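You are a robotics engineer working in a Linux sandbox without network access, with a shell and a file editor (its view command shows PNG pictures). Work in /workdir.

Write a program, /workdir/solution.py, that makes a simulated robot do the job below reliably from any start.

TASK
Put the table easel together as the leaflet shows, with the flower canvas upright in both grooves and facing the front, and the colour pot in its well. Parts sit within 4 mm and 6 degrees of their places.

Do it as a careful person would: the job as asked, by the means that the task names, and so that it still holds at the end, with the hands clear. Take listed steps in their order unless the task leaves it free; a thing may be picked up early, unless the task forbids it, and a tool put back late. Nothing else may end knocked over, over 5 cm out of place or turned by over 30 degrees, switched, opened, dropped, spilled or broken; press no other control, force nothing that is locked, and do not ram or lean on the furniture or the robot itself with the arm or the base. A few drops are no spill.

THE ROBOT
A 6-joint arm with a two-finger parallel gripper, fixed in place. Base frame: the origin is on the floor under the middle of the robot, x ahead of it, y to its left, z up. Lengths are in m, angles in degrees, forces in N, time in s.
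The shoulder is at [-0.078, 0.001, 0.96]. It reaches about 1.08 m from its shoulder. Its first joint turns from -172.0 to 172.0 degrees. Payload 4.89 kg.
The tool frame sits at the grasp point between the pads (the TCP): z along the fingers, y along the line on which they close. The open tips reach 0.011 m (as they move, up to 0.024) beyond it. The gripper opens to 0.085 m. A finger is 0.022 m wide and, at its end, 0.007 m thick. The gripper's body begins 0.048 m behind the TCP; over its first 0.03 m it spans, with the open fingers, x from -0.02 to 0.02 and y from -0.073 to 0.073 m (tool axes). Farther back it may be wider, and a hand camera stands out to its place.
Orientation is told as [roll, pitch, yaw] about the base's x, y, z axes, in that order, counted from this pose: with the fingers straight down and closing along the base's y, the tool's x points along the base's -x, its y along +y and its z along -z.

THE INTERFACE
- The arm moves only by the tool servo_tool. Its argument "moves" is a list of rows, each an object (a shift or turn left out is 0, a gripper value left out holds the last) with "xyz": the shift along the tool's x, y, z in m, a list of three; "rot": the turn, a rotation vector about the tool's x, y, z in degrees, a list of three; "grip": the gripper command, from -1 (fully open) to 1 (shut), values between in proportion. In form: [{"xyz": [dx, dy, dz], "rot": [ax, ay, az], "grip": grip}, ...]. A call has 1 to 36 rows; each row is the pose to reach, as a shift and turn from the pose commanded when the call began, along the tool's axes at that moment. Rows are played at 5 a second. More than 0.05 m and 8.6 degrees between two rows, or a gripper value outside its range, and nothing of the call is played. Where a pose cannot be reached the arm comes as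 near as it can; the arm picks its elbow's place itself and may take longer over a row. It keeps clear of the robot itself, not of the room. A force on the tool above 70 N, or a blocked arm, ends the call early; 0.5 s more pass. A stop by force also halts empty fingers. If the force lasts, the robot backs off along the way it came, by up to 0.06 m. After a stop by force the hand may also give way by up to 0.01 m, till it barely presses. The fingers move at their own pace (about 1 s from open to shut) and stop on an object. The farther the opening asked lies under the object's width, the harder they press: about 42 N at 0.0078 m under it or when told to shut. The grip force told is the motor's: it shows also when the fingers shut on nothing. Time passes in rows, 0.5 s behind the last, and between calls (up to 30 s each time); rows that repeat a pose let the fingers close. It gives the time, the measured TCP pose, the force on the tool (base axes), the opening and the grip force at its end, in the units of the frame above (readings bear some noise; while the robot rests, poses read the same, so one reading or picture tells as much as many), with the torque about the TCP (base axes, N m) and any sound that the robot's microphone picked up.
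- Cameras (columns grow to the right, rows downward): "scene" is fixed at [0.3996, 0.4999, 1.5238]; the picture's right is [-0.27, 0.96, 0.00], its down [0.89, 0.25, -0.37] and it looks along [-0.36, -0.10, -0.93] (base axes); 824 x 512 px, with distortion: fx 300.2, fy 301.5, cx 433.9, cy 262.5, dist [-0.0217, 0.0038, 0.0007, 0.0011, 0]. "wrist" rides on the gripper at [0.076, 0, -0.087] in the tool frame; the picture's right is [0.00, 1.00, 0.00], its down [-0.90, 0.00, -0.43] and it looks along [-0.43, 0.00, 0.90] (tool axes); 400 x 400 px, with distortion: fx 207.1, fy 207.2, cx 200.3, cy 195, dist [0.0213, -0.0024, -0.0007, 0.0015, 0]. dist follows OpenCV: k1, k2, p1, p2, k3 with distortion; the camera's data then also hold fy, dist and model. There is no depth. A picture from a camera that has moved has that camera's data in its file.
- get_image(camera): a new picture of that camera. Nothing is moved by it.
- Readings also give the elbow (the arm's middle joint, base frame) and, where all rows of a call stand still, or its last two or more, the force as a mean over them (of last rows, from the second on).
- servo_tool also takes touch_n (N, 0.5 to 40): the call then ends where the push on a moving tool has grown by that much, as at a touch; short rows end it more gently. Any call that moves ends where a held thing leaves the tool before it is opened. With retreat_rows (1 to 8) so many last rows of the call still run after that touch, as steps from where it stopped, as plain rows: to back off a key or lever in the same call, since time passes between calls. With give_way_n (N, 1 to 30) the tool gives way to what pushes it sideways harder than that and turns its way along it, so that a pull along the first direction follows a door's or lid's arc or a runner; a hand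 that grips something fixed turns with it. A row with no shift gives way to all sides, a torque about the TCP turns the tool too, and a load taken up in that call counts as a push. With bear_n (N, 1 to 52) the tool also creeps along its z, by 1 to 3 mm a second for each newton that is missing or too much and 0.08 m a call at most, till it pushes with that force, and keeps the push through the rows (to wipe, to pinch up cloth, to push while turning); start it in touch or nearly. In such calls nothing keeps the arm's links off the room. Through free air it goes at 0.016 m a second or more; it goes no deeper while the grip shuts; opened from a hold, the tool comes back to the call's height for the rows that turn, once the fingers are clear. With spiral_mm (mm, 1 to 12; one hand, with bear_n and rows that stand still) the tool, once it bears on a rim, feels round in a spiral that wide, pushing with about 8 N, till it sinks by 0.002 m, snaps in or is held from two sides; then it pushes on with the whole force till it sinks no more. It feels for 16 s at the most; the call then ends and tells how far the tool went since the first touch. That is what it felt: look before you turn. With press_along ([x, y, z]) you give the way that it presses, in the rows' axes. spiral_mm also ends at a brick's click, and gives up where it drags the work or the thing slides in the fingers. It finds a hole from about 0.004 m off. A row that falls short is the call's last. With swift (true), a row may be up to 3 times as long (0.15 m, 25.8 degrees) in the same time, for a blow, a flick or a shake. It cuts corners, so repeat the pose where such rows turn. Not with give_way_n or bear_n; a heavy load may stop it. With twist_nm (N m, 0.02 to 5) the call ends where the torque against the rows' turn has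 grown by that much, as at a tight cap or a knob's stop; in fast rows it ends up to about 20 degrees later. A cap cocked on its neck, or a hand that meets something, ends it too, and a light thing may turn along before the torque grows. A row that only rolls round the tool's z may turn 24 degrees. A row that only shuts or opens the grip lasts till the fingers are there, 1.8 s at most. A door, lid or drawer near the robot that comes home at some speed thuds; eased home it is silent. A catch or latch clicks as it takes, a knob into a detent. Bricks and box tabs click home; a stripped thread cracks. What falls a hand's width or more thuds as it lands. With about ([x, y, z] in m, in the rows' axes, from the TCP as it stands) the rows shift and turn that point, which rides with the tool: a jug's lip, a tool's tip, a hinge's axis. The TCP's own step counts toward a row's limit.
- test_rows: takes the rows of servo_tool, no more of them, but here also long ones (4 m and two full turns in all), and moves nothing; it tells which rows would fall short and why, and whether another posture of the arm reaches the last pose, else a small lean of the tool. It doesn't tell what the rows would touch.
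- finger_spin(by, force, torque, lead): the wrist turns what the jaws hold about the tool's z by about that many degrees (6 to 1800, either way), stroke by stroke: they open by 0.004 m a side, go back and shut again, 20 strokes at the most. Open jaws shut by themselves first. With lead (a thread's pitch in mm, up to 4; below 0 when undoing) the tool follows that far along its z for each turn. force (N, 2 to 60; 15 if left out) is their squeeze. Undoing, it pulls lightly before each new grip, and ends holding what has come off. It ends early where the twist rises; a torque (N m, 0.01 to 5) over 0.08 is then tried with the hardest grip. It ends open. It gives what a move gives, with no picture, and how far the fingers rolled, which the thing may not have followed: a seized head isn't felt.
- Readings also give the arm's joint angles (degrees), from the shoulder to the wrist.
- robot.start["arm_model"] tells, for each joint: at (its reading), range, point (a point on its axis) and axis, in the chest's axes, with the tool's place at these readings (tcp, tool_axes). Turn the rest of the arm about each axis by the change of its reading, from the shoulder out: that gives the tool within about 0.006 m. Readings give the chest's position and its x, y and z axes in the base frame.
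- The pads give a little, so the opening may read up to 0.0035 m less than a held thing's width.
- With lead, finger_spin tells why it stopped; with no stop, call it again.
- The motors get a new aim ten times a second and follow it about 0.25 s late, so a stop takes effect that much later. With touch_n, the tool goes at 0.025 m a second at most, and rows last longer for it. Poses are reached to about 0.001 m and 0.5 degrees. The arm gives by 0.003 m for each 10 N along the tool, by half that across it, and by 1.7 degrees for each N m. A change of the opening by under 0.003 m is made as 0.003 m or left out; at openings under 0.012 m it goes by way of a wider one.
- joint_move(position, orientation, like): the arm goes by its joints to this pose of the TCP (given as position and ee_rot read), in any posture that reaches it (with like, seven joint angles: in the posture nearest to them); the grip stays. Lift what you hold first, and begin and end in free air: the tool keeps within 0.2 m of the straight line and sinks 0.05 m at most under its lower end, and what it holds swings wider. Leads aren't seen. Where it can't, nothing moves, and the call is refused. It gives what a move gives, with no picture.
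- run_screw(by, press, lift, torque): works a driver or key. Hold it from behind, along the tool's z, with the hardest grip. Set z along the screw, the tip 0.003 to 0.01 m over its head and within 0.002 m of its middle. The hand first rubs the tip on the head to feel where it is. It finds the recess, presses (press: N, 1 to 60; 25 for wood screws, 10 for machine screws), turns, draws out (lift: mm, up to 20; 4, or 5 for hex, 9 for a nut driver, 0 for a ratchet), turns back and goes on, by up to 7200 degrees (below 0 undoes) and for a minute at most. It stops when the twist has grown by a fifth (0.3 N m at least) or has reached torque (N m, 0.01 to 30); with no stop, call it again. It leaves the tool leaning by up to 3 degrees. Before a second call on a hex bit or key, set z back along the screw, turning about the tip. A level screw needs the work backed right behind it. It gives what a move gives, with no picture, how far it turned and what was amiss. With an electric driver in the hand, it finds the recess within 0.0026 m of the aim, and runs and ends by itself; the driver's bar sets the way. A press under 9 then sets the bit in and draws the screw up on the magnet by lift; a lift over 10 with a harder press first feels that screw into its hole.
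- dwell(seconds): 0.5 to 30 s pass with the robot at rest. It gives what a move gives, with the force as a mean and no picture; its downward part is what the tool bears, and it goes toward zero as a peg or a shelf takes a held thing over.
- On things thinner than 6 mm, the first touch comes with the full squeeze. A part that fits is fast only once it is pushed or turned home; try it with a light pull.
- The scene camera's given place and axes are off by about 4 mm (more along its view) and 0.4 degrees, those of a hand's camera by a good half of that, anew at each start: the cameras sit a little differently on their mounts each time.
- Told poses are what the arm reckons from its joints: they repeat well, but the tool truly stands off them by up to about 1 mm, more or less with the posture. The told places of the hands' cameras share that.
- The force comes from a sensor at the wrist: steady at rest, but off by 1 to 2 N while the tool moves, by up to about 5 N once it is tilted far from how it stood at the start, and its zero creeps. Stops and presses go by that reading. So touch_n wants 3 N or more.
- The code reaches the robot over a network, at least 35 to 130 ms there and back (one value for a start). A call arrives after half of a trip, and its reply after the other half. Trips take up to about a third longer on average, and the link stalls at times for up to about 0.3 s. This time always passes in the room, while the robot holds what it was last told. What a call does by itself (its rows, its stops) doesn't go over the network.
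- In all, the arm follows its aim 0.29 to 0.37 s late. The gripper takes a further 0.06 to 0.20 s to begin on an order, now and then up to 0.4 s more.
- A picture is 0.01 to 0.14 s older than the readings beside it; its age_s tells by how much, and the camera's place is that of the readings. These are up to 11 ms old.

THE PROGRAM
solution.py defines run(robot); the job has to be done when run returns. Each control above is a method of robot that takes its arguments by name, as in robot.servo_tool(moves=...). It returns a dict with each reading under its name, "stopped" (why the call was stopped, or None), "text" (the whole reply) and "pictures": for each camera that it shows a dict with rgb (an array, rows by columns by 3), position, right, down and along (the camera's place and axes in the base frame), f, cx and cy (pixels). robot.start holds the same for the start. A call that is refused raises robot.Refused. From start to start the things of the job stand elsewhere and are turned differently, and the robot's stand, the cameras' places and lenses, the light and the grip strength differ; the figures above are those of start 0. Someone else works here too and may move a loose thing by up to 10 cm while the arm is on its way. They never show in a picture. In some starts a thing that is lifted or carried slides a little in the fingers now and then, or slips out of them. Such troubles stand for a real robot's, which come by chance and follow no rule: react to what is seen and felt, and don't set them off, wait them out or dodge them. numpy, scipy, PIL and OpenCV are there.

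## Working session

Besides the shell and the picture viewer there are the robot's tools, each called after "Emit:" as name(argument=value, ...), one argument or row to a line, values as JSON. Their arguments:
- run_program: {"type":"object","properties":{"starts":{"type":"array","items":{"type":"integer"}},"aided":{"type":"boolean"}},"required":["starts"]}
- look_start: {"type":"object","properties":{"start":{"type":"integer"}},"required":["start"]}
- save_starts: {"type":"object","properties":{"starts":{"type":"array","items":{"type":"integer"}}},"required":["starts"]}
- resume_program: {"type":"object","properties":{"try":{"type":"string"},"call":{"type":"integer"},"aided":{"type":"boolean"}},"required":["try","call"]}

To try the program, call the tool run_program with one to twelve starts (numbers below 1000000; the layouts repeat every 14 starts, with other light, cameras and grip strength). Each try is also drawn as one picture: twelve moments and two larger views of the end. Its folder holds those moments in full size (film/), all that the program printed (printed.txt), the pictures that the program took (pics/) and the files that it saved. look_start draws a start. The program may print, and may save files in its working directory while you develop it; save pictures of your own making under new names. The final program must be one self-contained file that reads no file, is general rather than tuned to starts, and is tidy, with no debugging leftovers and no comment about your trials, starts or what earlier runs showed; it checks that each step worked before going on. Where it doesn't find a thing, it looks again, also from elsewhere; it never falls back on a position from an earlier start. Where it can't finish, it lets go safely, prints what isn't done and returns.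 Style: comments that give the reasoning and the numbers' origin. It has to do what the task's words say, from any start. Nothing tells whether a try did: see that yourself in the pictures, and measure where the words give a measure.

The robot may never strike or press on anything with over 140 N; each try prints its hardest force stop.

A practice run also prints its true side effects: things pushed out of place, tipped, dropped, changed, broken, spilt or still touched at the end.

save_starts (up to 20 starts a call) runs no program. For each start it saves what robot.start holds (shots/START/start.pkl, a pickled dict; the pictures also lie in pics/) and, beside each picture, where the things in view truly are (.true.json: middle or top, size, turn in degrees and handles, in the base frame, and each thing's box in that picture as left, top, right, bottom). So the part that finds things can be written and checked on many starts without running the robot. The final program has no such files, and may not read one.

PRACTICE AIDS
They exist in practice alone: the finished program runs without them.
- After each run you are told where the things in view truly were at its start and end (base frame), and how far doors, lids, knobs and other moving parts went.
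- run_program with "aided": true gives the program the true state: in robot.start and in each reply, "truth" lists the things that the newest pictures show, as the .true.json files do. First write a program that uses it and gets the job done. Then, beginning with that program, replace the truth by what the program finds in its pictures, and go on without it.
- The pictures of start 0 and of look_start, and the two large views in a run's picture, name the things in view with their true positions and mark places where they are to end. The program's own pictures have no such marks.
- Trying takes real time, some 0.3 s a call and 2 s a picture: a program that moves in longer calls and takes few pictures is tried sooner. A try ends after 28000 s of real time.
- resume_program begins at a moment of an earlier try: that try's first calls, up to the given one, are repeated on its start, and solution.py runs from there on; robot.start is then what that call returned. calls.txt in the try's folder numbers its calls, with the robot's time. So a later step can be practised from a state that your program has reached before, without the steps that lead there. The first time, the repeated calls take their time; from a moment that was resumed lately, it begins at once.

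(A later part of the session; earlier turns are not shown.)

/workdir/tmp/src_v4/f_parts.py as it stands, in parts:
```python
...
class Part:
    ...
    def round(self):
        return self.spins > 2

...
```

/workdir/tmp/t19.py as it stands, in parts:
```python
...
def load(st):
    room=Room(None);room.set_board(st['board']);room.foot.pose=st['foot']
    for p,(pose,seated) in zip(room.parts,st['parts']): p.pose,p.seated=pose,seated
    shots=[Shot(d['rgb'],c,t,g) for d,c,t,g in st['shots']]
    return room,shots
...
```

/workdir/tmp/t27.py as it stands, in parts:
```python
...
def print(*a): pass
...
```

```bash
cd /workdir && cat src/b_models.py src/e_arm.py && cat tmp/dev.py tmp/pics.py
```

```text
# ----------------------------------------------------------------------------
# The kit. Sizes were measured with the hand camera. Each part has its origin at its
# underside; x runs to the right as seen from the easel's front, y to the back, z up.
# ----------------------------------------------------------------------------

def slab(half_width, y0, y1, z0, z1):
    return (-half_width, half_width, y0, y1, z0, z1)


def hole_pair(z, radius):
    return [(side * 72, 0, z, radius) for side in (-1, 1)]


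PITCH = 72 * MM        # from the easel's middle to either post
POST_LENGTH = 170 * MM
SOCKET_DEPTH = 30 * MM
END_FOR_END = shift(z=POST_LENGTH) @ turn(X, 180)  # a post serves either way up
KNOB_HEIGHT = 27 * MM  # to the touch
WELL = np.array([0, -40.5, 5]) * MM  # the well's floor, on the ledge

BOARD = Shape([slab(330, -150, 150, -9, 0)], spacing=8)  # its origin is on its top face
POST_STAND = Shape([slab(63, -20, 20, 0, 30)])
CANVAS_STAND = Shape([slab(65, 7, 14, 0, 13), slab(65, -14, -7, 0, 13)])
FOOT = Shape([slab(95, -33.7, 18, 4, 36), (95, 114.3, -74.3, 59.3, 0, 22), (-114.3, -95, -74.3, 59.3, 0, 22)],
             rims=hole_pair(36, 6.2))
POST = Shape(lathes=[(0, 0, [(4.8, 0), (5.9, 1.5), (5.9, 168.5), (4.8, 170)])], spacing=2)
LEDGE = Shape([slab(92, -14, 14, 0, 14), slab(62, 7, 14, 14, 20), slab(62, -14, -7, 14, 20), slab(60, -62, -14, 0, 5)],
              lathes=[(0, -40.5, [(20, 5.1), (20, 12.5)])],
              rims=hole_pair(0, 6.8) + hole_pair(14, 6.8) + [(0, -40.5, 12.5, 16.6)])
CANVAS = Shape([slab(60, -6, 6, 0, 90)])
BAR = Shape([slab(92, -14, 14, 6, 20), slab(62, 7, 14, 0, 6), slab(62, -14, -7, 0, 6)],
            rims=hole_pair(6, 6.8) + hole_pair(20, 6.8))
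KNOB = Shape(lathes=[(0, 0, [(11.7, 0), (11.7, 20), (8.9, 26.3)])], rims=[(0, 0, 0, 7)], spacing=2)
POT = Shape(lathes=[(0, 0, [(15.6, 0), (15.6, 23.3)]), (0, 0, [(14.4, 29), (14.4, 39)])], spacing=2)

# The table round the board, and space to keep out of behind it: the tub, the leaning leaflet, the wall.
TABLE = Shape([slab(900, -190, 500, -60, -9)], spacing=500)
BACKGROUND = Shape([(-220, 120, 212, 480, -9, 110), (125, 600, 170, 480, -9, 60), (125, 600, 192, 480, 60, 150),
                    (125, 600, 224, 480, 150, 280), slab(900, 480, 600, -9, 900)], spacing=500)

# The two stands are part of the work board. The foot is loose; its usual place only tells where to look first.
FOOT_ON_BOARD = shift(0, 0.060)
POST_STAND_ON_BOARD = shift(-0.225, 0.090)
CANVAS_STAND_ON_BOARD = shift(0.240, 0.065) @ turn(Z, -90)
USUAL_BOARD_HEIGHT = 0.749  # a 0.74 m table and the 9 mm board; the true height is measured


def fingertip(gap):
    """How far the tips reach past the TCP: they swing on an arc, 11 mm when open, 24 mm near shut."""
    return (24.6 - 0.0025 * (gap / MM - 12) ** 2) * MM


@functools.cache
def _hand(gap):
    inner, tip = gap / 2, fingertip(gap * MM) / MM
    side = [(-11, 11, inner, inner + 7.5, tip - 14, tip),
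            (-11, 11, inner, inner + 13, tip - 38, tip - 14),
            (-20, 20, inner + 2, inner + 26, tip - 58, tip - 38),
            (-20, 20, inner * 0.7, 62 + gap * 0.14, -85, tip - 58)]
    fingers = side + [(x0, x1, -y1, -y0, z0, z1) for x0, x1, y0, y1, z0, z1 in side]
    palm = [(-20, 20, -35, 35, -85, -52)]
    body = [(0, 0, [(38, -200), (38, -78)])]
    rear = [(-55, -33, -18, 18, -125, -85), (38, 70, -5, 5, -125, -100), (62, 100, -15, 15, -118, -80)]
    return Shape(fingers + palm, spacing=50), Shape(fingers + palm + rear, body, spacing=50)


def hand(gap):
    """The hand in the tool frame at this opening: the part that the camera sees, and all of it."""
    return _hand(round(gap / MM))


# ----------------------------------------------------------------------------
# The arm
# ----------------------------------------------------------------------------

DOWN = frame(axes=np.diag([-1.0, 1.0, -1.0]))  # the tool's axes at roll, pitch and yaw 0
FULL_OPENING = 85 * MM
ROWS_PER_CALL = 36


def lean(tool):
    """By how many degrees the fingers point away from straight down."""
    return angle(tool[:3, 2], -Z)


def swing_and_yaw(tool):
    """A tool's axes as a turn about the vertical (degrees), followed by a lean (rotation vector)."""
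    plumb = upended(tool, -Z)
    return untwist(tool @ inverse(plumb))[3:], heading(plumb @ DOWN)


def between(a, b, step, step_degrees, yaw_change=None):
    """Evenly spaced tool poses from just after a up to b."""
    (swing_a, yaw_a), (swing_b, yaw_b) = swing_and_yaw(a), swing_and_yaw(b)
    yaw = (yaw_b - yaw_a + 180) % 360 - 180
    if yaw_change is not None:
        yaw += 360 * round((yaw_change - yaw) / 360)
    turned = abs(yaw) + np.degrees(np.linalg.norm(swing_b - swing_a))
    count = max(1, int(np.ceil(max(apart(a, b) / step, turned / step_degrees) - 1e-6)))
    return [twist(np.r_[a[:3, 3] + t * (b - a)[:3, 3], swing_a + t * (swing_b - swing_a)])
            @ turn(Z, yaw_a + t * yaw) @ DOWN for t in np.arange(1, count + 1) / count]


Posture = collections.namedtuple("Posture", "base elbow roll links")


class Arm:
    """The robot's controls in terms of absolute tool poses."""

    def __init__(self, robot):
        self.robot = robot
        self._read(robot.start)
        self.aim = self.tool
        self.told_mount = inverse(self.tool) @ camera_frame(robot.start["pictures"]["wrist"])
        self.mount = self.told_mount
        # The link lengths, from the joints' axes. The list's third entry is no real joint.
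        model = robot.start["arm_model"]
        point, axis = np.array(model["point"]), np.array(model["axis"])
        self.limits = np.array(model["range"], float)
        self.shoulder = point[0] + robot.start["chest position"]
        self.upper, self.fore = (np.linalg.norm(np.cross(axis[1], point[b] - point[a])) for a, b in ((1, 3), (3, 4)))
        self.sideways = abs(axis[1] @ (point[5] - point[0]))
        self.wrist = abs(axis[5] @ (point[6] - point[5]))
        self.hand_length = abs(axis[6] @ (model["tcp"] - point[5]))

    def _read(self, reply):
        axes = Rotation.from_euler("xyz", reply["ee_rot"], degrees=True).as_matrix()
        self.tool = frame(reply["position"], axes) @ DOWN
        self.gap, self.force = reply["finger_gap"], np.array(reply["wrist_force"])

    def posture(self, tool):
        """The joints (degrees) with the elbow up and points along the wrist, or None if out of reach."""
        pointing = tool[:3, 2]
        wrist = tool[:3, 3] - self.hand_length * pointing
        out = wrist - self.shoulder
        if np.hypot(*out[:2]) < 2 * self.sideways:
            return None
        base = np.arctan2(out[1], out[0]) - np.arcsin(self.sideways / np.hypot(*out[:2]))
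        ahead = np.array([np.cos(base), np.sin(base), 0])
        left = np.cross(Z, ahead)
        dip = np.arctan2(-pointing[2], pointing @ ahead)
        across = np.sin(dip) * ahead + np.cos(dip) * Z
        inner = wrist - self.wrist * across
        far, high = (inner - self.shoulder) @ ahead, (inner - self.shoulder)[2]
        cosine = (far ** 2 + high ** 2 - self.upper ** 2 - self.fore ** 2) / (2 * self.upper * self.fore)
        elbow = np.arccos(np.clip(cosine, -1, 1))
        upper = np.arctan2(far, high) - np.arctan2(self.fore * np.sin(elbow), self.upper + self.fore * np.cos(elbow))
        roll = np.arctan2(np.cross(-across, tool[:3, 0]) @ pointing, -across @ tool[:3, 0])
        joints = np.degrees([base, upper, 0, elbow, upper + elbow + np.pi / 2 - dip, np.arccos(pointing @ left), roll])
        # Some degrees are kept in hand at each limit, and more where the arm would lose a freedom.
        spare = np.array([5, 5, -1, 12, 5, 20, 4])
        if (joints < self.limits[:, 0] + spare).any() or (joints > self.limits[:, 1] - spare).any() or joints[5] < 25:
            return None
        if joints[1] < -12:  # leaning further back, the arm meets its own stand
            return None
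        forearm = inner - self.sideways * left
        back = np.sin(upper + elbow) * ahead + np.cos(upper + elbow) * Z
        links = [wrist, wrist + 0.05 * pointing, inner, forearm] + [forearm - d * back for d in (0.07, 0.14, 0.21)]
        return Posture(joints[0], joints[3], joints[6], np.array(links))

    def _servo(self, moves, **options):
        try:
            reply = self.robot.servo_tool(moves=moves, **options)
        except self.robot.Refused as refusal:
            raise Trouble(f"the robot refused a move ({refusal})") from refusal
        self._read(reply)
        return reply

    def play(self, poses, **options):
        """Goes through the poses, a row each. Returns why the robot stopped early, or None."""
        for first in range(0, len(poses), ROWS_PER_CALL):
            batch = poses[first:first + ROWS_PER_CALL]
            steps = [untwist(inverse(self.aim) @ pose) for pose in batch]
            reply = self._servo([{"xyz": s[:3].tolist(), "rot": np.degrees(s[3:]).tolist()} for s in steps], **options)
            self._track_aim([self.aim] + batch, reply)
            if reply["stopped"]:
                return reply["stopped"]
            if apart(self.tool, batch[-1]) > 8 * MM:
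                return "the arm fell short"
        return None

    def _track_aim(self, poses, reply):
        """Rows count from the commanded pose. Keeping track of it spares each move the last one's error."""
        if "on the row's line" in reply["text"]:
            passed = [pose for a, b in zip(poses, poses[1:]) for pose in between(a, b, 0.2 * MM, 1)]
            self.aim = min(passed, key=lambda pose: apart(pose, self.tool))
        elif reply["stopped"] or "now the measured" in reply["text"]:
            self.aim = self.tool
        else:
            error = untwist(inverse(poses[-1]) @ self.tool)
            astray = np.linalg.norm(error[:3]) > 4 * MM or np.linalg.norm(error[3:]) > np.radians(2)
            self.aim = poses[-1] @ twist(error * (1 if astray else 0.1))

    def glide(self, target, step=20 * MM):
        """A straight move; the last row is repeated so that the arm has settled when it ends."""
        return self.play(between(self.aim, target, step, 6) + [target])

    def creep(self, target, touch, step=4 * MM):
        """A slow straight move that ends at a touch of that many newtons."""
        return self.play(between(self.aim, target, step, 1.5), touch_n=touch)

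    def grip(self, opening):
        self._servo([{"grip": float(np.clip(1 - 2 * opening / FULL_OPENING, -1, 1))}])

    def shoot(self):
        picture = self.robot.get_image(camera="wrist")["pictures"]["wrist"]
        # The camera's axes are told more finely than the tool's angles.
        tool = frame(self.tool[:3, 3], (camera_frame(picture) @ inverse(self.told_mount))[:3, :3])
        return Shot(picture, tool @ self.mount, tool, self.gap)

    def scene(self):
        picture = self.robot.get_image(camera="scene")["pictures"]["scene"]
        return Shot(picture, camera_frame(picture))
import glob,pickle,json,time,sys,os
for f in sorted(glob.glob('/workdir/src/[a-y]_*.py')): exec(compile(open(f).read(),f,'exec'))
np.set_printoptions(precision=3,suppress=True,linewidth=200)
def ori(e): return Rotation.from_euler('xyz',e,degrees=True).as_matrix()@np.diag([-1.,1,-1])
class Replay:
    """Feeds a logged try back to the program."""
    class Refused(Exception): pass
    def __init__(s,run):
        s.log=pickle.load(open(f'/workdir/runs/{run}/log.pkl','rb'));s.start=s.log[0][2];s.k=0
    def __getattr__(s,name):
        def call(**kw):
            s.k+=1
            if s.k>=len(s.log): raise StopIteration('log ended')
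            n,k,r=s.log[s.k]
            if n!=name: raise StopIteration(f'diverged at {s.k}: {name} vs {n}')
            return r
        return call
def shots_of(run):
    R=Replay(run);arm=Arm(R);out=[]
    while R.k+1<len(R.log):
        n,k,r=R.log[R.k+1]
        if n=='get_image':
            s=arm.shoot() if k['camera']=='wrist' else arm.scene();s.truth=r.get('truth');s.call=R.k;out.append(s)
        else: R.k+=1;arm._read(r)
    return arm,out
def draw(shot,items,z=2,crop=None):
    im=cv2.resize(shot.rgb[...,::-1].astype(np.uint8),None,fx=z,fy=z,interpolation=cv2.INTER_CUBIC);uvs=[]
    for shape,pose,*c in items:
        P=apply(pose,shape.edges(apply(inverse(pose),shot.eye))[0]);uv=shot.project(P[shot.sees(P)]);uvs.append(uv)
        for u in (uv+.5)*z-.5: cv2.circle(im,tuple(u.round().astype(int).tolist()),0 if z<3 else 1,c[0] if c else (255,255,0),-1)
    if crop:
        m=((np.vstack(uvs).min(0)+np.vstack(uvs).max(0))/2*z).astype(int) if sum(map(len,uvs)) else np.array([200*z]*2);im=np.pad(im,((crop,crop),(crop,crop),(0,0)))[m[1]+crop//2:m[1]+crop//2+crop,m[0]+crop//2:m[0]+crop//2+crop]
    return im
def mont(tiles,n,out='/workdir/tmp/a.png'):
    h=max(i.shape[0] for i in tiles);w=max(i.shape[1] for i in tiles)
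    t=[np.pad(i if i.ndim==3 else np.dstack([i]*3),((0,h-i.shape[0]+2),(0,w-i.shape[1]+2),(0,0))) for i in tiles]
    while len(t)%n: t.append(t[0]*0)
    cv2.imwrite(out,np.vstack([np.hstack(t[i:i+n]) for i in range(0,len(t),n)]))
RUNS=['010_start0']+['011_start%d'%n for n in (15,16,17,18,47,20,21,22,23,24,25,26)]
SH={'post':POST,'knob':KNOB,'ledge':LEDGE,'canvas':CANVAS,'bar':BAR,'pot':POT}
def true_pose(t):
    sh=SH[t['name'].split()[-1]];P=frame(t['centre'])@turn(Z,t['yaw'])
    if t['tilt']>60: P=P@turn(X,90)
    elif t['tilt']>5: P=P@turn(Y,-t['tilt'])
    return sh,P@frame(-sh.middle)
def data():
    D={}
    if os.path.exists('/workdir/tmp/mounts.pkl'): M=pickle.load(open('/workdir/tmp/mounts.pkl','rb'))
    else: M={}
    for run in RUNS:
        arm,S=shots_of(run);T={}
        for s in S:
            for t in s.truth:
                if 'yaw' in t: T[(t['name'],tuple(t['centre']))]=t
        b=[t for t in T.values() if 'board' in t['name']][0];B=frame([*b['centre'][:2],.749])
        if run not in M: M[run]=calibrate(S[3:9],arm.mount,FOOT,B@FOOT_ON_BOARD,[])[0]
        for s in S: s.camera=s.tool@M[run]
        D[run]=(S,[t for t in T.values() if t['name'].split()[-1] in SH],B)
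    pickle.dump(M,open('/workdir/tmp/mounts.pkl','wb'))
    return D
def note(*a): pass
def err(*a): pass
def room_from(run):
    """Room with true poses from the first sighting of each thing in a dev run (calibrated shots too)."""
    arm,S=shots_of(run)
    import re
    m=[l for l in open(f'/workdir/runs/{run}/trace.txt') if l.startswith('calibrated')][0]
    arm.mount=arm.told_mount@twist(np.array(re.search(r'\[(.*?)\]',m).group(1).split(),float)/1000)
    for s in S:
        if s.tool is not None: s.camera=s.tool@arm.mount
    room=Room(arm);m=[l for l in open(f'/workdir/runs/{run}/trace.txt') if l.startswith('board [')][0]
    room.set_board(twist(np.array(re.search(r'\[(.*?)\]',m).group(1).split(),float)/1000));room.foot.pose=room.board@FOOT_ON_BOARD
    return arm,room,S
# usage: pics.py run:n,n,n ...
import sys,cv2,pickle,numpy as np
t=[]
for a in sys.argv[1:]:
    r,ns=a.split(':');L=[l for l in pickle.load(open(f'/workdir/runs/{r}/log.pkl','rb')) if l[0]=='get_image']
    for n in ns.split(','):
        im=list(L[int(n)-1][2]['pictures'].values())[-1]['rgb'][...,::-1].astype(np.uint8);im=cv2.resize(im,(im.shape[1]*400//im.shape[0],400))[:,:400].copy()
        cv2.putText(im,f'{r[4:]} {n}',(4,16),0,.5,(0,255,255),1);t.append(im)
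while len(t)%4: t.append(t[0]*0)
cv2.imwrite('/workdir/tmp/a.png',np.vstack([np.hstack(t[i:i+4]) for i in range(0,len(t),4)]))
```

```bash
cd /workdir && python3 tmp/pics.py 028_start113:85,86 028_start230:88,89 028_start247:101,102 && ls runs/028_start113 runs/028_start247/pics | tail -20
```

```text
324_wrist.json
324_wrist.png
326_wrist.json
326_wrist.png
328_wrist.json
328_wrist.png
330_wrist.json
330_wrist.png
332_wrist.json
332_wrist.png
334_wrist.json
334_wrist.png
336_wrist.json
336_wrist.png
339_wrist.json
339_wrist.png
341_wrist.json
341_wrist.png
343_wrist.json
343_wrist.png
```

View /workdir/tmp/a.png

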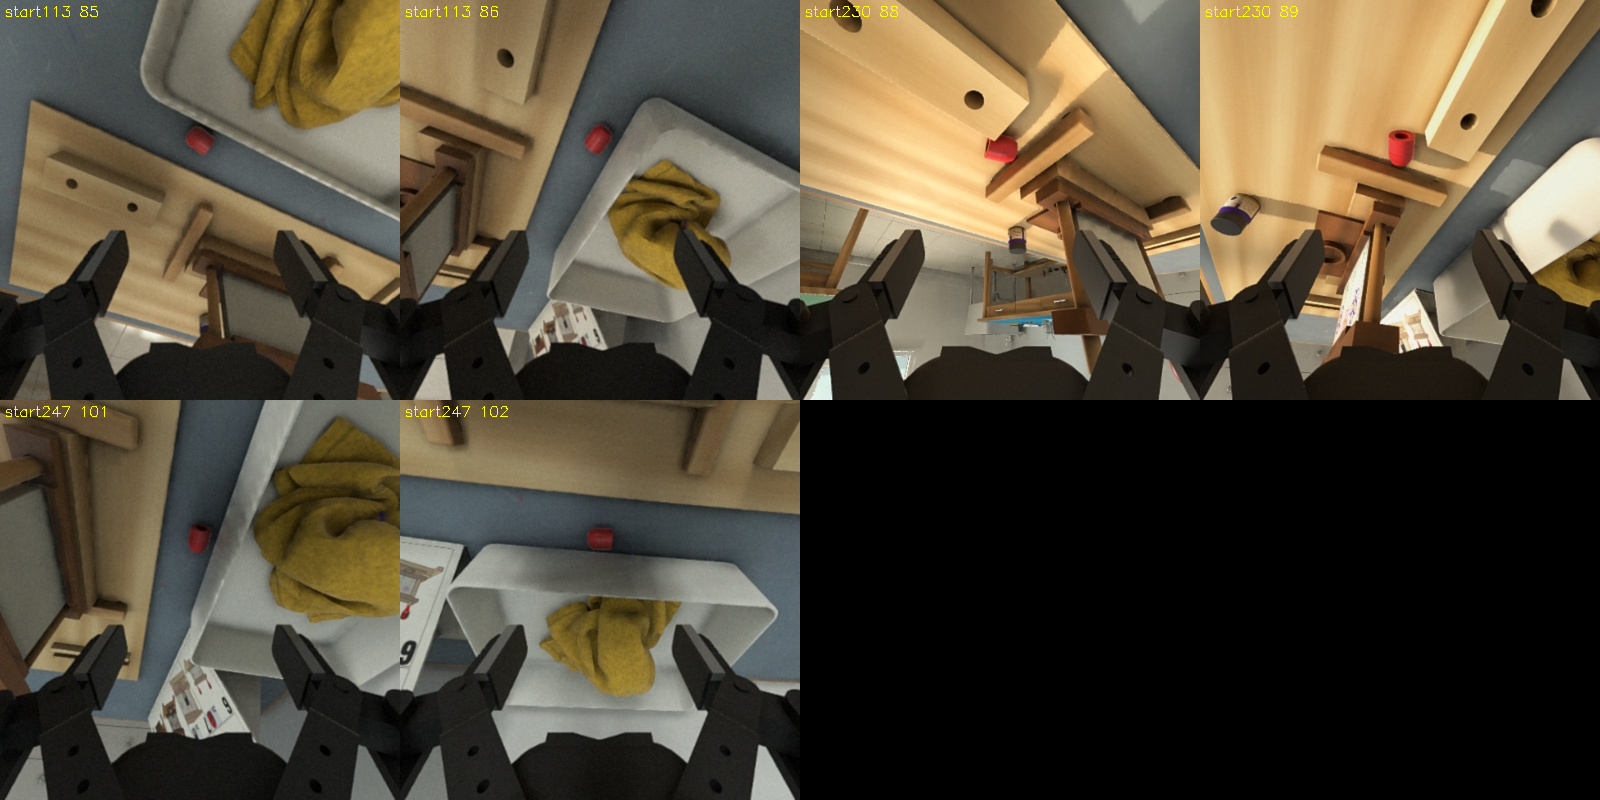

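```bash
cd /workdir && for r in 028_start247 028_start113 028_start230; do echo "#### $r"; grep -n "=====" runs/$r/trace.txt | tail -9; awk '/===== mount right knob/{f=1} f' runs/$r/trace.txt | cut -c1-170 | head -50; done
```

```text
#### 028_start247
330:===== mount clamp bar 0
503:===== mount clamp bar 0
611:===== mount right knob 1
675:===== mount left knob -1
706:===== mount left knob -1
739:===== mount left knob -1
764:===== mount left knob -1
789:===== mount left knob -1
814:===== mount left knob -1
===== mount right knob 1
   #212 servo t=514.6 n=21  p=[0.2677, 0.5208, 0.8726] r=[-0.1, -15.0, 28.4] F=[-0.1, 0.5, 0.8] gap=0.085  
   #213 picture 81
   #214 servo t=518.7 n=15  p=[0.2666, 0.5219, 0.8723] r=[0.0, -15.0, 108.3] F=[0.2, 1.3, -0.1] gap=0.085  
   #215 picture 82
judge right knob [93.3 90.1] [ 98.1 100. ] at [267.3 520.9 761.9] tilt 0.4 yaw -0.0
judge left knob [83.5] [97.9] at [490.1 708.3 751.4] tilt 90.0 yaw -161.8
direct 0.8108169805151607 0.4326388961094968 0.3099143967386561
   #216 servo t=521.0 n=1 grip p=[0.2666, 0.5219, 0.8723] r=[0.0, -15.0, 108.3] F=[0.1, 1.2, -0.1] gap=0.0503  
   #217 servo t=523.8 n=10  p=[0.2677, 0.521, 0.8306] r=[0.3, 0.0, 60.0] F=[1.4, 0.7, 0.4] gap=0.0503  
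   #218 picture 83
judge right knob [93.5] [99.9] at [267.1 521.  762. ] tilt 0.4 yaw -0.0
judge right knob [93.3 90.9 93.6] [ 98.1 100.   99.9] at [267.2 520.9 761.9] tilt 0.3 yaw -0.0
   #219 servo t=525.2 n=2  p=[0.2678, 0.5209, 0.8306] r=[0.3, 0.0, 60.1] F=[1.3, 0.8, 0.4] gap=0.0503  
   #220 servo t=528.8 n=14 {'touch_n': 5} p=[0.2676, 0.5215, 0.7753] r=[0.3, 0.0, 60.1] F=[0.9, 0.6, 0.6] gap=0.0503  
   #221 picture 84
judge right knob [90.4] [99.6] at [267.3 521.  762. ] tilt 0.2 yaw -0.0
   #222 servo t=530.5 n=1 grip p=[0.2675, 0.5215, 0.7753] r=[0.3, 0.0, 60.1] F=[1.1, 0.5, 0.6] gap=0.0238  
   #223 picture 85
truth at [267.1 521.  761.9] tilt 0.4 yaw 60.1
judge right knob [92.] [95.5] at [ 0.5  0.  13.3] tilt 179.9 yaw -180.0
truth2 at [267.2 521.2 762. ] tilt 0.3 yaw 60.1
   #224 servo t=532.8 n=7 {'touch_n': 10} p=[0.2673, 0.5208, 0.8006] r=[0.3, 0.0, 60.1] F=[1.2, 0.5, 0.7] gap=0.0238  
   #225 picture 86
truth at [267.  520.5 787.3] tilt 0.4 yaw 60.1
hold  0.00 px still 1.03 [ 0.1  0.  -0.2 -0.  -0.2 -0.1]
   #226 servo t=538.3 n=22  p=[0.6682, 0.5963, 0.9704] r=[0.3, -0.2, 29.8] F=[0.7, 0.2, 0.6] gap=0.0238  
   #227 picture 87
truth at [667.8 596.2 957.1] tilt 0.3 yaw 29.9
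hold  0.05 px still 0.99 [ 0.  -0.1 -0.7  0.1 -0.4 -0.1]
   #228 servo t=540.2 n=5 {'touch_n': 3.5} p=[0.6682, 0.5963, 0.961] r=[0.3, -0.2, 29.9] F=[-0.2, 0.3, 0.7] gap=0.0238  
   #229 servo t=545.7 n=36 {'touch_n': 3.5} p=[0.6682, 0.5962, 0.9453] r=[0.3, -0.2, 29.9] F=[0.9, 0.8, 1.5] gap=0.0238 stopped in row 24: the force on the tool changed b
poke [0. 0. 0.] height 8.078284994239905 [0.9 0.8 1.5]
   #230 servo t=549.3 n=22 {'touch_n': 7} p=[0.6678, 0.596, 0.9413] r=[0.3, -0.1, 29.9] F=[0.6, 0.0, 2.1] gap=0.0238 stopped in row 14: the force on the tool changed by a
poke [0. 0. 0.] height 4.078982362056061 [0.6 0.  2.1]
   #231 servo t=550.6 n=1 grip p=[0.6669, 0.5962, 0.9414] r=[0.3, -0.1, 29.9] F=[0.7, 0.4, 1.3] gap=0.0374  
   #232 servo t=553.6 n=11 {'touch_n': 15} p=[0.6665, 0.5961, 0.9952] r=[0.3, -0.1, 29.9] F=[0.4, 0.1, 0.3] gap=0.0374  
   #233 servo t=555.1 n=1 grip p=[0.6666, 0.5961, 0.9953] r=[0.3, -0.1, 29.9] F=[0.1, 0.0, 0.4] gap=0.0  
   #234 servo t=556.3 n=2  p=[0.6679, 0.5975, 0.9839] r=[-0.1, 0.1, 29.9] F=[0.7, 0.3, 0.6] gap=0.0  
   #235 servo t=559.7 n=18 {'touch_n': 3.5} p=[0.6679, 0.5973, 0.9676] r=[-0.1, 0.1, 29.9] F=[0.9, 0.7, 1.1] gap=0.0 stopped in row 14: the force on the tool changed by a
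pressed 5.58991068777781 stopped in row 14: the force on the tool changed by as much as was asked; the commanded pose now lies on the row's line, as far along as the tool
   #236 servo t=564.5 n=20 {'touch_n': 40} p=[0.6676, 0.5975, 0.9689] r=[-0.1, 0.1, 29.9] F=[0.5, 0.7, 0.1] gap=0.0  
   #237 servo t=566.6 n=9 {'touch_n': 3.5} p=[0.6676, 0.5976, 0.9632] r=[-0.1, 0.1, 29.9] F=[0.5, -0.3, 1.7] gap=0.0 stopped in row 7: the force on the tool changed by as
pressed 1.18991068777774 stopped in row 7: the force on the tool changed by as much as was asked; the commanded pose now lies on the row's line, as far along as the tool 
   #238 servo t=568.4 n=5  p=[0.6677, 0.5965, 0.9963] r=[-0.1, 0.1, 29.9] F=[0.4, -0.3, -0.2] gap=0.0  
   #239 servo t=571.4 n=11  p=[0.5336, 0.5082, 0.9872] r=[-0.1, -45.2, 55.4] F=[0.1, 0.1, 1.6] gap=0.0  
   #240 servo t=573.3 n=1 grip p=[0.5337, 0.5082, 0.9871] r=[-0.1, -45.2, 55.3] F=[0.1, 0.1, 1.7] gap=0.085  
   #241 picture 88
   #242 servo t=577.9 n=18  p=[0.6569, 0.509, 0.9878] r=[0.0, -44.9, 124.9] F=[-0.5, 1.8, 0.4] gap=0.085  
   #243 picture 89
#### 028_start113
235:===== mount canvas 0
288:===== mount clamp bar 0
315:===== mount clamp bar 0
373:===== mount right knob 1
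536:===== mount right knob 1
610:===== mount right knob 1
685:===== mount right knob 1
758:===== mount right knob 1
834:===== mount right knob 1
===== mount right knob 1
   #167 servo t=377.2 n=23  p=[0.3041, 0.6129, 0.9121] r=[0.3, -15.0, 27.6] F=[-1.6, -0.8, -1.9] gap=0.0851  
   #168 picture 64
   #169 servo t=381.5 n=16  p=[0.3197, 0.5919, 0.8611] r=[0.0, -29.9, 107.7] F=[-3.0, 0.7, -2.7] gap=0.0851  
   #170 picture 65
judge right knob [80.8 92. ] [ 95.2 100. ] at [313.  616.4 752.3] tilt 0.0 yaw -0.0
direct 3.201559238791414 15.038528379561678 15.20294962046283
   #171 servo t=388.7 n=1 grip p=[0.3197, 0.5919, 0.8611] r=[0.0, -29.9, 107.7] F=[-2.9, 0.4, -2.5] gap=0.0504  
   #172 servo t=391.1 n=8  p=[0.3076, 0.5979, 0.8218] r=[0.0, -15.1, 75.1] F=[-1.4, -0.9, -2.2] gap=0.0504  
   #173 picture 66
judge right knob [91.1] [99.8] at [312.9 616.5 752.3] tilt 0.3 yaw -0.0
judge right knob [80.1 90.9 93.3] [ 95.2 100.   99.7] at [313.  616.5 752.3] tilt 0.1 yaw -0.0
   #174 servo t=392.4 n=2  p=[0.3076, 0.5978, 0.8219] r=[0.0, -15.1, 75.1] F=[-1.4, -0.8, -2.2] gap=0.0504  
   #175 servo t=395.9 n=14 {'touch_n': 5} p=[0.3117, 0.6114, 0.7682] r=[0.0, -15.1, 75.2] F=[-1.2, -1.1, -0.9] gap=0.0504  
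   #176 picture 67
judge right knob [84.5] [96.1] at [312.9 616.4 752.1] tilt 0.7 yaw -0.0
   #177 servo t=398.0 n=1 grip p=[0.3117, 0.6114, 0.7684] r=[0.0, -15.1, 75.1] F=[-0.9, -1.3, -1.0] gap=0.0235  
   #178 picture 68
truth at [313.1 616.5 752.4] tilt 0.2 yaw 75.1
judge right knob [76.8] [89.] at [-0.7 -0.1 17. ] tilt 165.0 yaw -180.0
truth2 at [313.1 616.3 752.2] tilt 0.1 yaw 75.1
   #179 servo t=400.3 n=7 {'touch_n': 10} p=[0.3118, 0.6115, 0.7936] r=[0.0, -15.1, 75.2] F=[-2.2, -0.7, -2.5] gap=0.0235  
   #180 picture 69
truth at [313.2 616.5 777.4] tilt 0.3 yaw 75.1
hold  0.01 px still 1.28 [ 0.1  0.1 -0.   0.   0.5  0.2]
   #181 servo t=401.8 n=16  p=[0.3114, 0.6116, 0.8897] r=[0.0, -15.2, 75.1] F=[-1.3, -1.0, -1.7] gap=0.0 stopped in row 4: the held thing left the tool; the commanded pos
!! Trouble: stopped in row 4: the held thing left the tool; the commanded pose is now the measured one.
   #182 servo t=402.7 n=1 grip p=[0.3114, 0.6116, 0.8897] r=[0.0, -15.1, 75.2] F=[-1.6, -0.9, -1.6] gap=0.0  
   #183 servo t=403.6 n=1 grip p=[0.3114, 0.6116, 0.8896] r=[0.0, -15.1, 75.2] F=[-1.5, -1.1, -1.4] gap=0.0  
   #184 servo t=405.9 n=7  p=[0.2241, 0.4387, 1.0718] r=[-0.1, 0.0, 90.0] F=[-1.1, -0.4, -1.1] gap=0.0  
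   #185 servo t=408.1 n=1 grip p=[0.2241, 0.4388, 1.0717] r=[0.0, 0.0, 90.0] F=[-1.3, -0.7, -0.5] gap=0.0851  
   #186 picture 70
   #187 servo t=410.3 n=7  p=[0.494, 0.4392, 1.0715] r=[0.0, 0.0, 90.0] F=[-1.3, 0.3, -1.3] gap=0.0851  
   #188 picture 71
   #189 servo t=412.6 n=7  p=[0.7337, 0.44, 1.0719] r=[0.0, 0.0, 90.0] F=[-0.7, -0.1, -0.7] gap=0.0851  
   #190 picture 72
judge left knob [86.9] [99.] at [121.3 365.5 752.3] tilt 0.0 yaw -0.0
judge colour pot [85.  95.6 81.1] [97.6 75.  98.6] at [494.7 347.3 767.8] tilt 0.0 yaw -0.0
judge right knob [48.5 49.7 60.7] [95. 97. 94.] at [344.2 630.4 752.5] tilt 0.0 yaw 0.0
judge right knob [65.2 45.4 51.9] [78.3 79.1 56.2] at [344.5 623.1 768.3] tilt 0.9 yaw 0.0
judge right knob [77.3] [96.8] at [125.1 365.4 769.8] tilt 1.5 yaw 0.0
judge right knob [74.7 87.5 74.8] [97.2 99.  96.9] at [344.7 628.2 751. ] tilt 90.0 yaw 67.7
judge right knob [74.5 54.1 47.9] [86.4 64.1 38.8] at [341.4 622.2 768.1] tilt 90.8 yaw 178.6
judge right knob [87.3 79.1 80.1] [95.7 98.3 96. ] at [345.9 627.9 750.9] tilt 90.0 yaw 107.7
judge right knob [73.1 54.1 56.6] [81.9 65.  44.5] at [342.2 622.7 767.3] tilt 88.9 yaw 178.3
judge right knob [34.3] [84.8] at [124.7 366.3 768.1] tilt 88.9 yaw 1.4
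judge right knob [41.] [79.5] at [123.3 366.  768.4] tilt 90.2 yaw 8.0
judge right knob [66.9 51.1] [0. 0.] at [568.8 488.9 916.5] tilt 14.2 yaw 0.9
judge right knob [80.7 54.9 75.4] [96.5 99.8 98.1] at [346.6 626.8 753.7] tilt 23.8 yaw 26.1
judge right knob [70.9 68.2 66.9] [97.9 99.7 95. ] at [346.2 628.6 749.8] tilt 150.5 yaw 10.6
#### 028_start230
229:===== mount canvas 0
280:===== mount clamp bar 0
333:===== mount right knob 1
397:===== mount left knob -1
547:===== mount left knob -1
622:===== mount left knob -1
696:===== mount left knob -1
770:===== mount left knob -1
844:===== mount left knob -1
===== mount right knob 1
   #152 servo t=340.7 n=22  p=[0.3017, 0.4652, 0.8744] r=[0.3, -15.1, 22.8] F=[-0.7, 0.9, 0.4] gap=0.0853  
   #153 picture 58
   #154 servo t=344.7 n=15  p=[0.3007, 0.4678, 0.8741] r=[0.0, -15.1, 102.8] F=[0.9, 1.2, 0.2] gap=0.0853  
   #155 picture 59
judge right knob [88.8 83.2] [ 99.9 100. ] at [299.6 466.  762.3] tilt 0.0 yaw 0.0
judge left knob [90.9] [100.] at [144.9 467.3 752.2] tilt 90.0 yaw 26.6
direct 0.9088914642389979 0.020558273545976204 0.21722039909253207
   #156 servo t=347.5 n=1 grip p=[0.3008, 0.4677, 0.8741] r=[0.0, -15.1, 102.7] F=[0.5, 0.8, 0.1] gap=0.0505  
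   #157 servo t=350.4 n=11  p=[0.2998, 0.4661, 0.8316] r=[-0.3, -0.1, 45.0] F=[-0.2, -0.3, 1.0] gap=0.0505  
   #158 picture 60
judge right knob [92.1] [99.9] at [299.5 466.3 763. ] tilt 0.3 yaw 0.0
judge right knob [87.4 83.1 89.2] [ 99.9 100.  100. ] at [299.7 466.1 762.3] tilt 0.0 yaw 0.0
   #159 servo t=351.7 n=2  p=[0.2998, 0.4662, 0.8317] r=[-0.3, -0.1, 45.0] F=[-0.1, -0.3, 0.8] gap=0.0505  
   #160 servo t=355.2 n=14 {'touch_n': 5} p=[0.3001, 0.4663, 0.7762] r=[-0.3, -0.1, 45.0] F=[-0.4, 0.1, 0.1] gap=0.0505  
   #161 picture 61
judge right knob [89.6] [99.9] at [299.6 466.4 763.2] tilt 0.2 yaw 0.0
   #162 servo t=356.8 n=1 grip p=[0.3004, 0.4664, 0.7763] r=[0.0, 0.2, 45.0] F=[-0.1, 0.3, 0.6] gap=0.0239  
   #163 picture 62
truth at [299.9 465.9 763. ] tilt 0.2 yaw 44.9
judge right knob [89.6] [95.8] at [ 0.4  0.1 13.1] tilt 180.0 yaw -180.0
truth2 at [300.  466.1 763.2] tilt 0.2 yaw 45.0
   #164 servo t=359.0 n=7 {'touch_n': 10} p=[0.2996, 0.4664, 0.8019] r=[0.0, 0.1, 45.0] F=[-0.6, -0.1, -0.4] gap=0.0239  
   #165 picture 63
truth at [299.2 466.1 788.8] tilt 0.2 yaw 45.0
hold  0.00 px still 1.03 [-0.2 -0.   0.1 -0.1 -0.3  0.1]
   #166 servo t=363.3 n=17  p=[0.5676, 0.5433, 0.9699] r=[0.0, 0.0, 74.8] F=[0.3, -0.6, 0.1] gap=0.0239  
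   #167 picture 64
truth at [567.3 542.9 956.8] tilt 0.1 yaw 74.7
hold  0.00 px still 1.05 [0. 0. 0. 0. 0. 0.]
   #168 servo t=365.1 n=5 {'touch_n': 3.5} p=[0.5672, 0.5433, 0.9603] r=[0.0, 0.0, 74.8] F=[0.9, 0.2, 0.6] gap=0.0239  
   #169 servo t=369.7 n=36 {'touch_n': 3.5} p=[0.5672, 0.5432, 0.9485] r=[0.0, 0.0, 74.8] F=[0.2, 0.4, 1.1] gap=0.0239 stopped in row 20: the force on the tool changed by
poke [0. 0. 0.] height 10.925658251268121 [0.2 0.4 1.1]
   #170 servo t=372.4 n=27 {'touch_n': 7} p=[0.5684, 0.5435, 0.9463] r=[0.3, -0.1, 74.8] F=[-0.1, 0.1, 1.1] gap=0.0239 stopped in row 11: the force on the tool changed by
poke [0. 0. 0.] height 8.725972223437628 [-0.1  0.1  1.1]
   #171 servo t=373.7 n=1 grip p=[0.5684, 0.5435, 0.9464] r=[0.3, -0.1, 74.8] F=[0.0, 0.1, 0.4] gap=0.0381  
   #172 servo t=376.6 n=11 {'touch_n': 15} p=[0.5676, 0.5438, 1.0008] r=[0.3, -0.1, 74.8] F=[-0.1, 0.5, -0.2] gap=0.0381  
   #173 servo t=378.3 n=1 grip p=[0.5676, 0.5438, 1.0007] r=[0.3, -0.1, 74.8] F=[0.0, 0.3, -0.1] gap=0.0  
   #174 servo t=381.4 n=12  p=[0.5678, 0.543, 0.9843] r=[0.2, -0.1, 30.0] F=[-0.4, 0.2, 0.3] gap=0.0  
   #175 servo t=384.4 n=18 {'touch_n': 3.5} p=[0.568, 0.5439, 0.9707] r=[0.2, -0.1, 30.0] F=[0.5, 0.5, 1.2] gap=0.0 stopped in row 12: the force on the tool changed by as
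pressed 8.183239071740566 stopped in row 12: the force on the tool changed by as much as was asked; the commanded pose now lies on the row's line, as far along as the too
   #176 servo t=389.6 n=22 {'touch_n': 40} p=[0.5674, 0.5437, 0.9724] r=[0.1, 0.1, 30.0] F=[0.0, 0.3, -0.8] gap=0.0  
   #177 servo t=392.2 n=11 {'touch_n': 3.5} p=[0.5672, 0.5434, 0.9628] r=[0.1, 0.1, 30.0] F=[0.1, 0.2, 1.0] gap=0.0 stopped in row 10: the force on the tool changed by as
pressed 0.28323907174054863 stopped in row 10: the force on the tool changed by as much as was asked; the commanded pose now lies on the row's line, as far along as the t
   #178 servo t=393.9 n=5  p=[0.5673, 0.5436, 0.9967] r=[0.1, 0.1, 30.0] F=[0.1, 0.5, 0.4] gap=0.0  
   #179 servo t=396.9 n=11  p=[0.4349, 0.4574, 0.99] r=[0.1, -44.9, 54.7] F=[1.1, 0.0, -0.7] gap=0.0  
   #180 servo t=399.0 n=1 grip p=[0.4349, 0.4573, 0.9902] r=[0.1, -44.9, 54.7] F=[1.3, 0.3, -0.5] gap=0.0853  
   #181 picture 65
   #182 servo t=403.4 n=18  p=[0.5573, 0.4584, 0.99] r=[-0.3, -44.9, 124.8] F=[1.5, 0.0, -0.7] gap=0.0853  
   #183 picture 66
```

```bash
cd /workdir && cat src/i_look.py
```

```text
# ----------------------------------------------------------------------------
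# Looking about with the hand camera
# ----------------------------------------------------------------------------

# Views of the whole table, as (x, y, bearing) in the board's frame. The later sweeps look into what the first one hides.
SWEEPS = [[(-0.27, 0.02, 90), (0, 0.02, 90), (0.24, 0.02, 90)],
          [(0.3, 0.08, 30), (0.05, 0.12, 0), (-0.1, 0.12, 180), (-0.35, 0.08, 150)],
          [(-0.45, 0.1, 90), (-0.15, 0.15, -90), (0.1, 0.15, -90), (0.4, -0.05, 0)]]
# Views all round the foot, as (distance, bearing, slant). They tell a shifted camera from a turned one.
CALIBRATION_VIEWS = [(0.17, 90, 0), (0.2, 0, 15), (0.33, -90, 0), (0.17, -90, -15), (0.2, 180, 0), (0.25, 90, 30)]
PAINTED = 0.06  # the flowers cover over a tenth of the canvas's front


class OutOfView(Trouble):
    """The hand camera can't be brought to bear on a place."""


class Lookout:
    """Keeps the room's model true to what the cameras show."""

    def __init__(self, arm, room):
        self.arm, self.room = arm, room
        self.finder = None

    def look(self, target, distance, bearing, slant=0, part=None):
        """A shot of the target; with a part, from where little hides that part. The bearing counts on the board."""
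        room = self.room
        tools = list(itertools.islice(room.viewpoints(target, distance, heading(room.board) + bearing, slant),
                                      40 if part else 3))
        if part:
            points = apply(part.pose, part.shape.core)
            tools.sort(key=lambda tool: -min(0.8, room.in_sight(apply(tool, self.arm.mount[:3, 3]), points, part)))
        for tool in tools[:3]:
            if room.route(self.arm.aim, tool, tight=10 * MM):
                room.travel(tool)
                if self.arm.gap < FULL_OPENING - 3 * MM:  # open fingers hide the least
                    self.arm.grip(FULL_OPENING)
                return self.arm.shoot()
        raise OutOfView("found no place to look from")

    def survey(self, sweep):
        return [self.look(apply(self.room.board, [x, y, 0]), 0.42, bearing) for x, y, bearing in sweep]

    def first_glances(self):
        """Shots that might show the board: from where the arm stands, then from higher up and to either side."""
        arm = self.arm
        shots = [arm.scene(), arm.shoot()]
        yield shots
        high = shift(z=0.15) @ arm.aim
        for swing in (0, -30, -60, 30, 60):
            tool = frame(arm.shoulder) @ turn(Z, swing) @ frame(-arm.shoulder) @ high
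            if arm.posture(tool) and not arm.glide(tool):
                shots += [arm.scene(), arm.shoot()]
                yield shots

    def find_board(self):
        """Measures the board, and returns the shots that show it."""
        room = self.room
        for shots in self.first_glances():
            for _ in range(2):
                score, room.board = guess_board(shots)
                if score < 0.35:
                    break
                # Till the kit has been found, the hand keeps above its tallest part.
                room.fixtures = {Shape([slab(400, -200, 200, 0, 190)], spacing=500): room.board}
                shots = self.survey(SWEEPS[0])
                room.board, agreement = fit(BOARD, guess_board(shots)[1], shots, spread((8, 8, 4), (0.1, 0.1, 2)))
                note("board", score, np.array(agreement) * 100)
                if np.mean(agreement) > 0.6:
                    room.set_board(room.board)
                    self.finder = Finder(room, board_colour(shots, room.board))
                    return shots
        raise Trouble("the work board is not to be seen")

    def search_table(self, part, shots):
        return self.finder.search(part, shots, apply(self.room.board, [0, 0.05, 0]), 0.6, 0.28)

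    def take_stock(self):
        """Finds the board and the parts, and calibrates the hand camera on the foot."""
        room, arm, foot = self.room, self.arm, self.room.foot
        overview = self.find_board()
        for shots in itertools.chain([overview], map(self.survey, SWEEPS[1:])):
            if foot.pose is None:
                score, pose = self.finder.find_foot(room.board @ FOOT_ON_BOARD, shots)
                foot.pose = pose if score > CONVINCING else None
            for part in room.parts:
                found = part.pose is None and self.search_table(part, shots)
                if found:
                    part.pose = found[0].pose
            if all(part.pose is not None for part in [foot] + room.parts):
                break
        if foot.pose is None:
            raise Trouble("the easel's foot is not to be found")
        shots = overview + [self.look(apply(foot.pose, 36 * MM * Z), *view) for view in CALIBRATION_VIEWS]
        arm.mount, foot.pose = calibrate(shots, arm.mount, FOOT, foot.pose, room.things(foot))
        note("calibrated", untwist(inverse(arm.told_mount) @ arm.mount) * 1000, err(FOOT, foot.pose))
        level = shift(z=foot.pose[2, 3] - room.board[2, 3]) @ room.board
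        room.set_board(fit(BOARD, level, overview, spread((4, 4, 0.1), (0.05, 0.05, 0.5)))[0])
        note("board", untwist(room.board) * 1000)
        self.refresh(overview)

    def refresh(self, shots, *without):
        """Follows up the loose parts that ought to show in the shots."""
        for part in self.room.parts:
            if part.pose is not None and not part.seated and part not in without:
                clear = self.finder.showing(part, part.pose, shots, 0.8)
                found = clear and self.nearby(part, clear)
                if found:
                    part.pose = found.pose

    def nearby(self, part, shots):
        """A sighting of the part where it was last seen, or else not far from there, or None."""
        found = [self.finder.confirm(part, part.pose, shots)]
        if part.upset or found[0].score <= CONVINCING:  # a wrong side up can be convincing too
            reach = NEARBY + part.shape.radius
            found += self.finder.search(part, shots, apply(part.pose, part.shape.middle), reach, reach)
        best = max(found, key=lambda sighting: sighting.score)
        return self.finder.centre_lengthwise(part, best, shots) if best.score > CONVINCING else None

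    def leads(self, part):
        """Places where the part may be: where it was last seen, then wherever new surveys show its like."""
        if part.pose is not None:
            yield part.pose
        for sweep in SWEEPS:
            shots = self.survey(sweep)
            self.refresh(shots, part)
            for sighting in self.search_table(part, shots)[:2]:
                yield sighting.pose

    def locate(self, part):
        """Measures a loose part from two sides, an upset one from four, and returns these shots."""
        swings = (-130, -40, 40, 130) if part.upset else (-40, 40)
        for part.pose in self.leads(part):
            for _ in range(2):
                middle = apply(part.pose, part.shape.middle)
                bearing = np.degrees(np.arctan2(*(middle - self.arm.shoulder)[1::-1])) - heading(self.room.board)
                shots = []
                for swing in swings:
                    with contextlib.suppress(OutOfView):
                        shots.append(self.look(middle, 0.18 + part.shape.radius, bearing + swing, 15, part))
                sighting = self.nearby(part, shots) if len(shots) > 1 else None
                if sighting is None:
                    break
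                part.pose = sighting.pose
                if np.linalg.norm(apply(part.pose, part.shape.middle) - middle) < 30 * MM:
                    self.refresh(shots, part)
                    return shots
        part.pose, part.upset = None, True
        raise Trouble(f"the {part.name} is not to be found")

    def face_canvas(self, shots):
        """Settles which side of the canvas is its front, by the paint on it."""
        canvas = self.room.part(CANVAS)
        for flip in (None, 0, 180):
            if flip is not None:
                bearing = heading(canvas.pose) + flip + 90 - heading(self.room.board)
                shots = shots + [self.look(apply(canvas.pose, CANVAS.middle), 0.22, bearing, 30)]
            sides = [canvas.pose, canvas.pose @ turn(Z, 180)]
            paint = [self.finder.painted(pose, shots) for pose in sides]
            note("paint", paint)
            if max(paint) > PAINTED:
                canvas.pose = sides[np.argmax(paint)]
                return
        raise Trouble("the canvas shows no flowers on either side")

    def measure_seated(self, part, shots):
        """Fits a part that has been set on the easel, allowing for the play that it has there."""
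        room, place = self.room, self.room.place(part)
        if part.shape is POST:
            # It rocks about the middle of its socket. Half of its last lean is expected, so that errors can't add up.
            pivot = upended(place @ shift(z=SOCKET_DEPTH / 2), part.pose[:3, 2] + Z)
            return self.finder.judge(part, pivot @ shift(z=-SOCKET_DEPTH / 2), shots,
                                     spread((0.3, 0.3, 0.7), (1, 1, 0.01)), pivot)
        guess = upended(shift(z=place[2, 3] - part.pose[2, 3]) @ part.pose, Z)
        doubt = spread((2, 1.5, 3), (3, 3, 0.01) if part.round else (0.5, 0.5, 1.5))  # round parts may sit cocked
        if part.shape is CANVAS and room.part(BAR).seated:
            doubt = spread((0.7, 0.7, 0.2), 0.3)  # it is shut in, and only its side edges show
        return self.finder.judge(part, guess, shots, doubt, frame(apply(guess, part.shape.middle), place[:3, :3]))

    def sight_easel(self, near, shots):
        """Sightings of the foot and of each part on it, with the easel taken to stand near this pose."""
        room, foot = self.room, self.room.foot
        room.move_easel(near)
        sighting = self.finder.judge(foot, near, shots, spread((2, 2, 0.05), (0.01, 0.01, 0.7)))
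        room.move_easel(sighting.pose)
        return {foot: sighting} | {part: self.measure_seated(part, shots) for part in room.parts if part.seated}

    def measure_easel(self, shots):
        """Sightings of the foot and of each part on it, also if the easel has been pushed."""
        foot = self.room.foot
        sightings = self.sight_easel(foot.pose, shots)
        if sightings[foot].score < 1.3 * CONVINCING:  # some way off, half of its edges would still agree
            pushed = self.sight_easel(self.finder.find_foot(foot.pose, shots).pose, shots)
            sightings = max(sightings, pushed, key=lambda found: sum(seen.score for seen in found.values()))
            self.room.move_easel(sightings[foot].pose)
        return sightings

    def inspect(self):
        """Measures the easel from two sides. A part that three such looks don't show there counts as loose again."""
        room, foot = self.room, self.room.foot
        unseen = [foot] + [part for part in room.parts if part.seated]
        for bearings in ((55, 125), (35, 145), (75, 105)):
            facing = heading(inverse(room.board) @ foot.pose)
            shots = [self.look(apply(foot.pose, 0.11 * Z), 0.26, facing + bearing, 45) for bearing in bearings]
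            for part, seen in self.measure_easel(shots).items():
                if part in unseen and seen.score > (0.8 if part is foot else 0.6) * CONVINCING:
                    part.pose = seen.pose
                    unseen.remove(part)
                    note("misfit", part.name, "%.2f" % room.misfit(part), (inverse(room.place(part)) @ part.pose @ frame(part.shape.middle))[:3, 3] * 1000 - part.shape.middle * 1000)
            if not unseen:
                return shots
        if foot in unseen:
            raise Trouble("the easel is no longer to be seen")
        for part in unseen:
            part.pose, part.seated = None, False
        return shots
```

```bash
cd /workdir && python3 - <<'E'
import json,glob
import numpy as np
for s in range(200,228):
    f=glob.glob(f'shots/{s}/**/*scene*.true.json',recursive=True)
    if not f: continue
    T=json.load(open(f[0]))
    T=T if isinstance(T,list) else T.get('things',T)
    b=[t for t in T if 'board' in t['name']][0]
    B=np.array(b['centre']);a=np.radians(-45) if s%14==13 else 0
    R=np.array([[np.cos(a),np.sin(a)],[-np.sin(a),np.cos(a)]])
    out=[]
    for t in T:
        if any(k in t['name'] for k in ('tub','knob','pot','leaf')):
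            c=np.array(t.get('centre',t.get('top')));out.append((t['name'],(R@(c-B)[:2]*1000).round().astype(int).tolist(),t.get('size') if 'tub' in t['name'] else round(t.get('tilt',0)),t.get('yaw')))
    if s<214: print(s%14,out)
print([t for t in T if 'tub' in t['name']]);print([t['name'] for t in T])
E
```

```text
4 [('post knob', [-386, 112], 0, 74.0), ('post knob', [-218, -16], 0, 151.0), ('sealed colour pot', [0, -90], 0, 0.0)]Traceback (most recent call last):
  File "<stdin>", line 8, in <module>
IndexError: list index out of range
```

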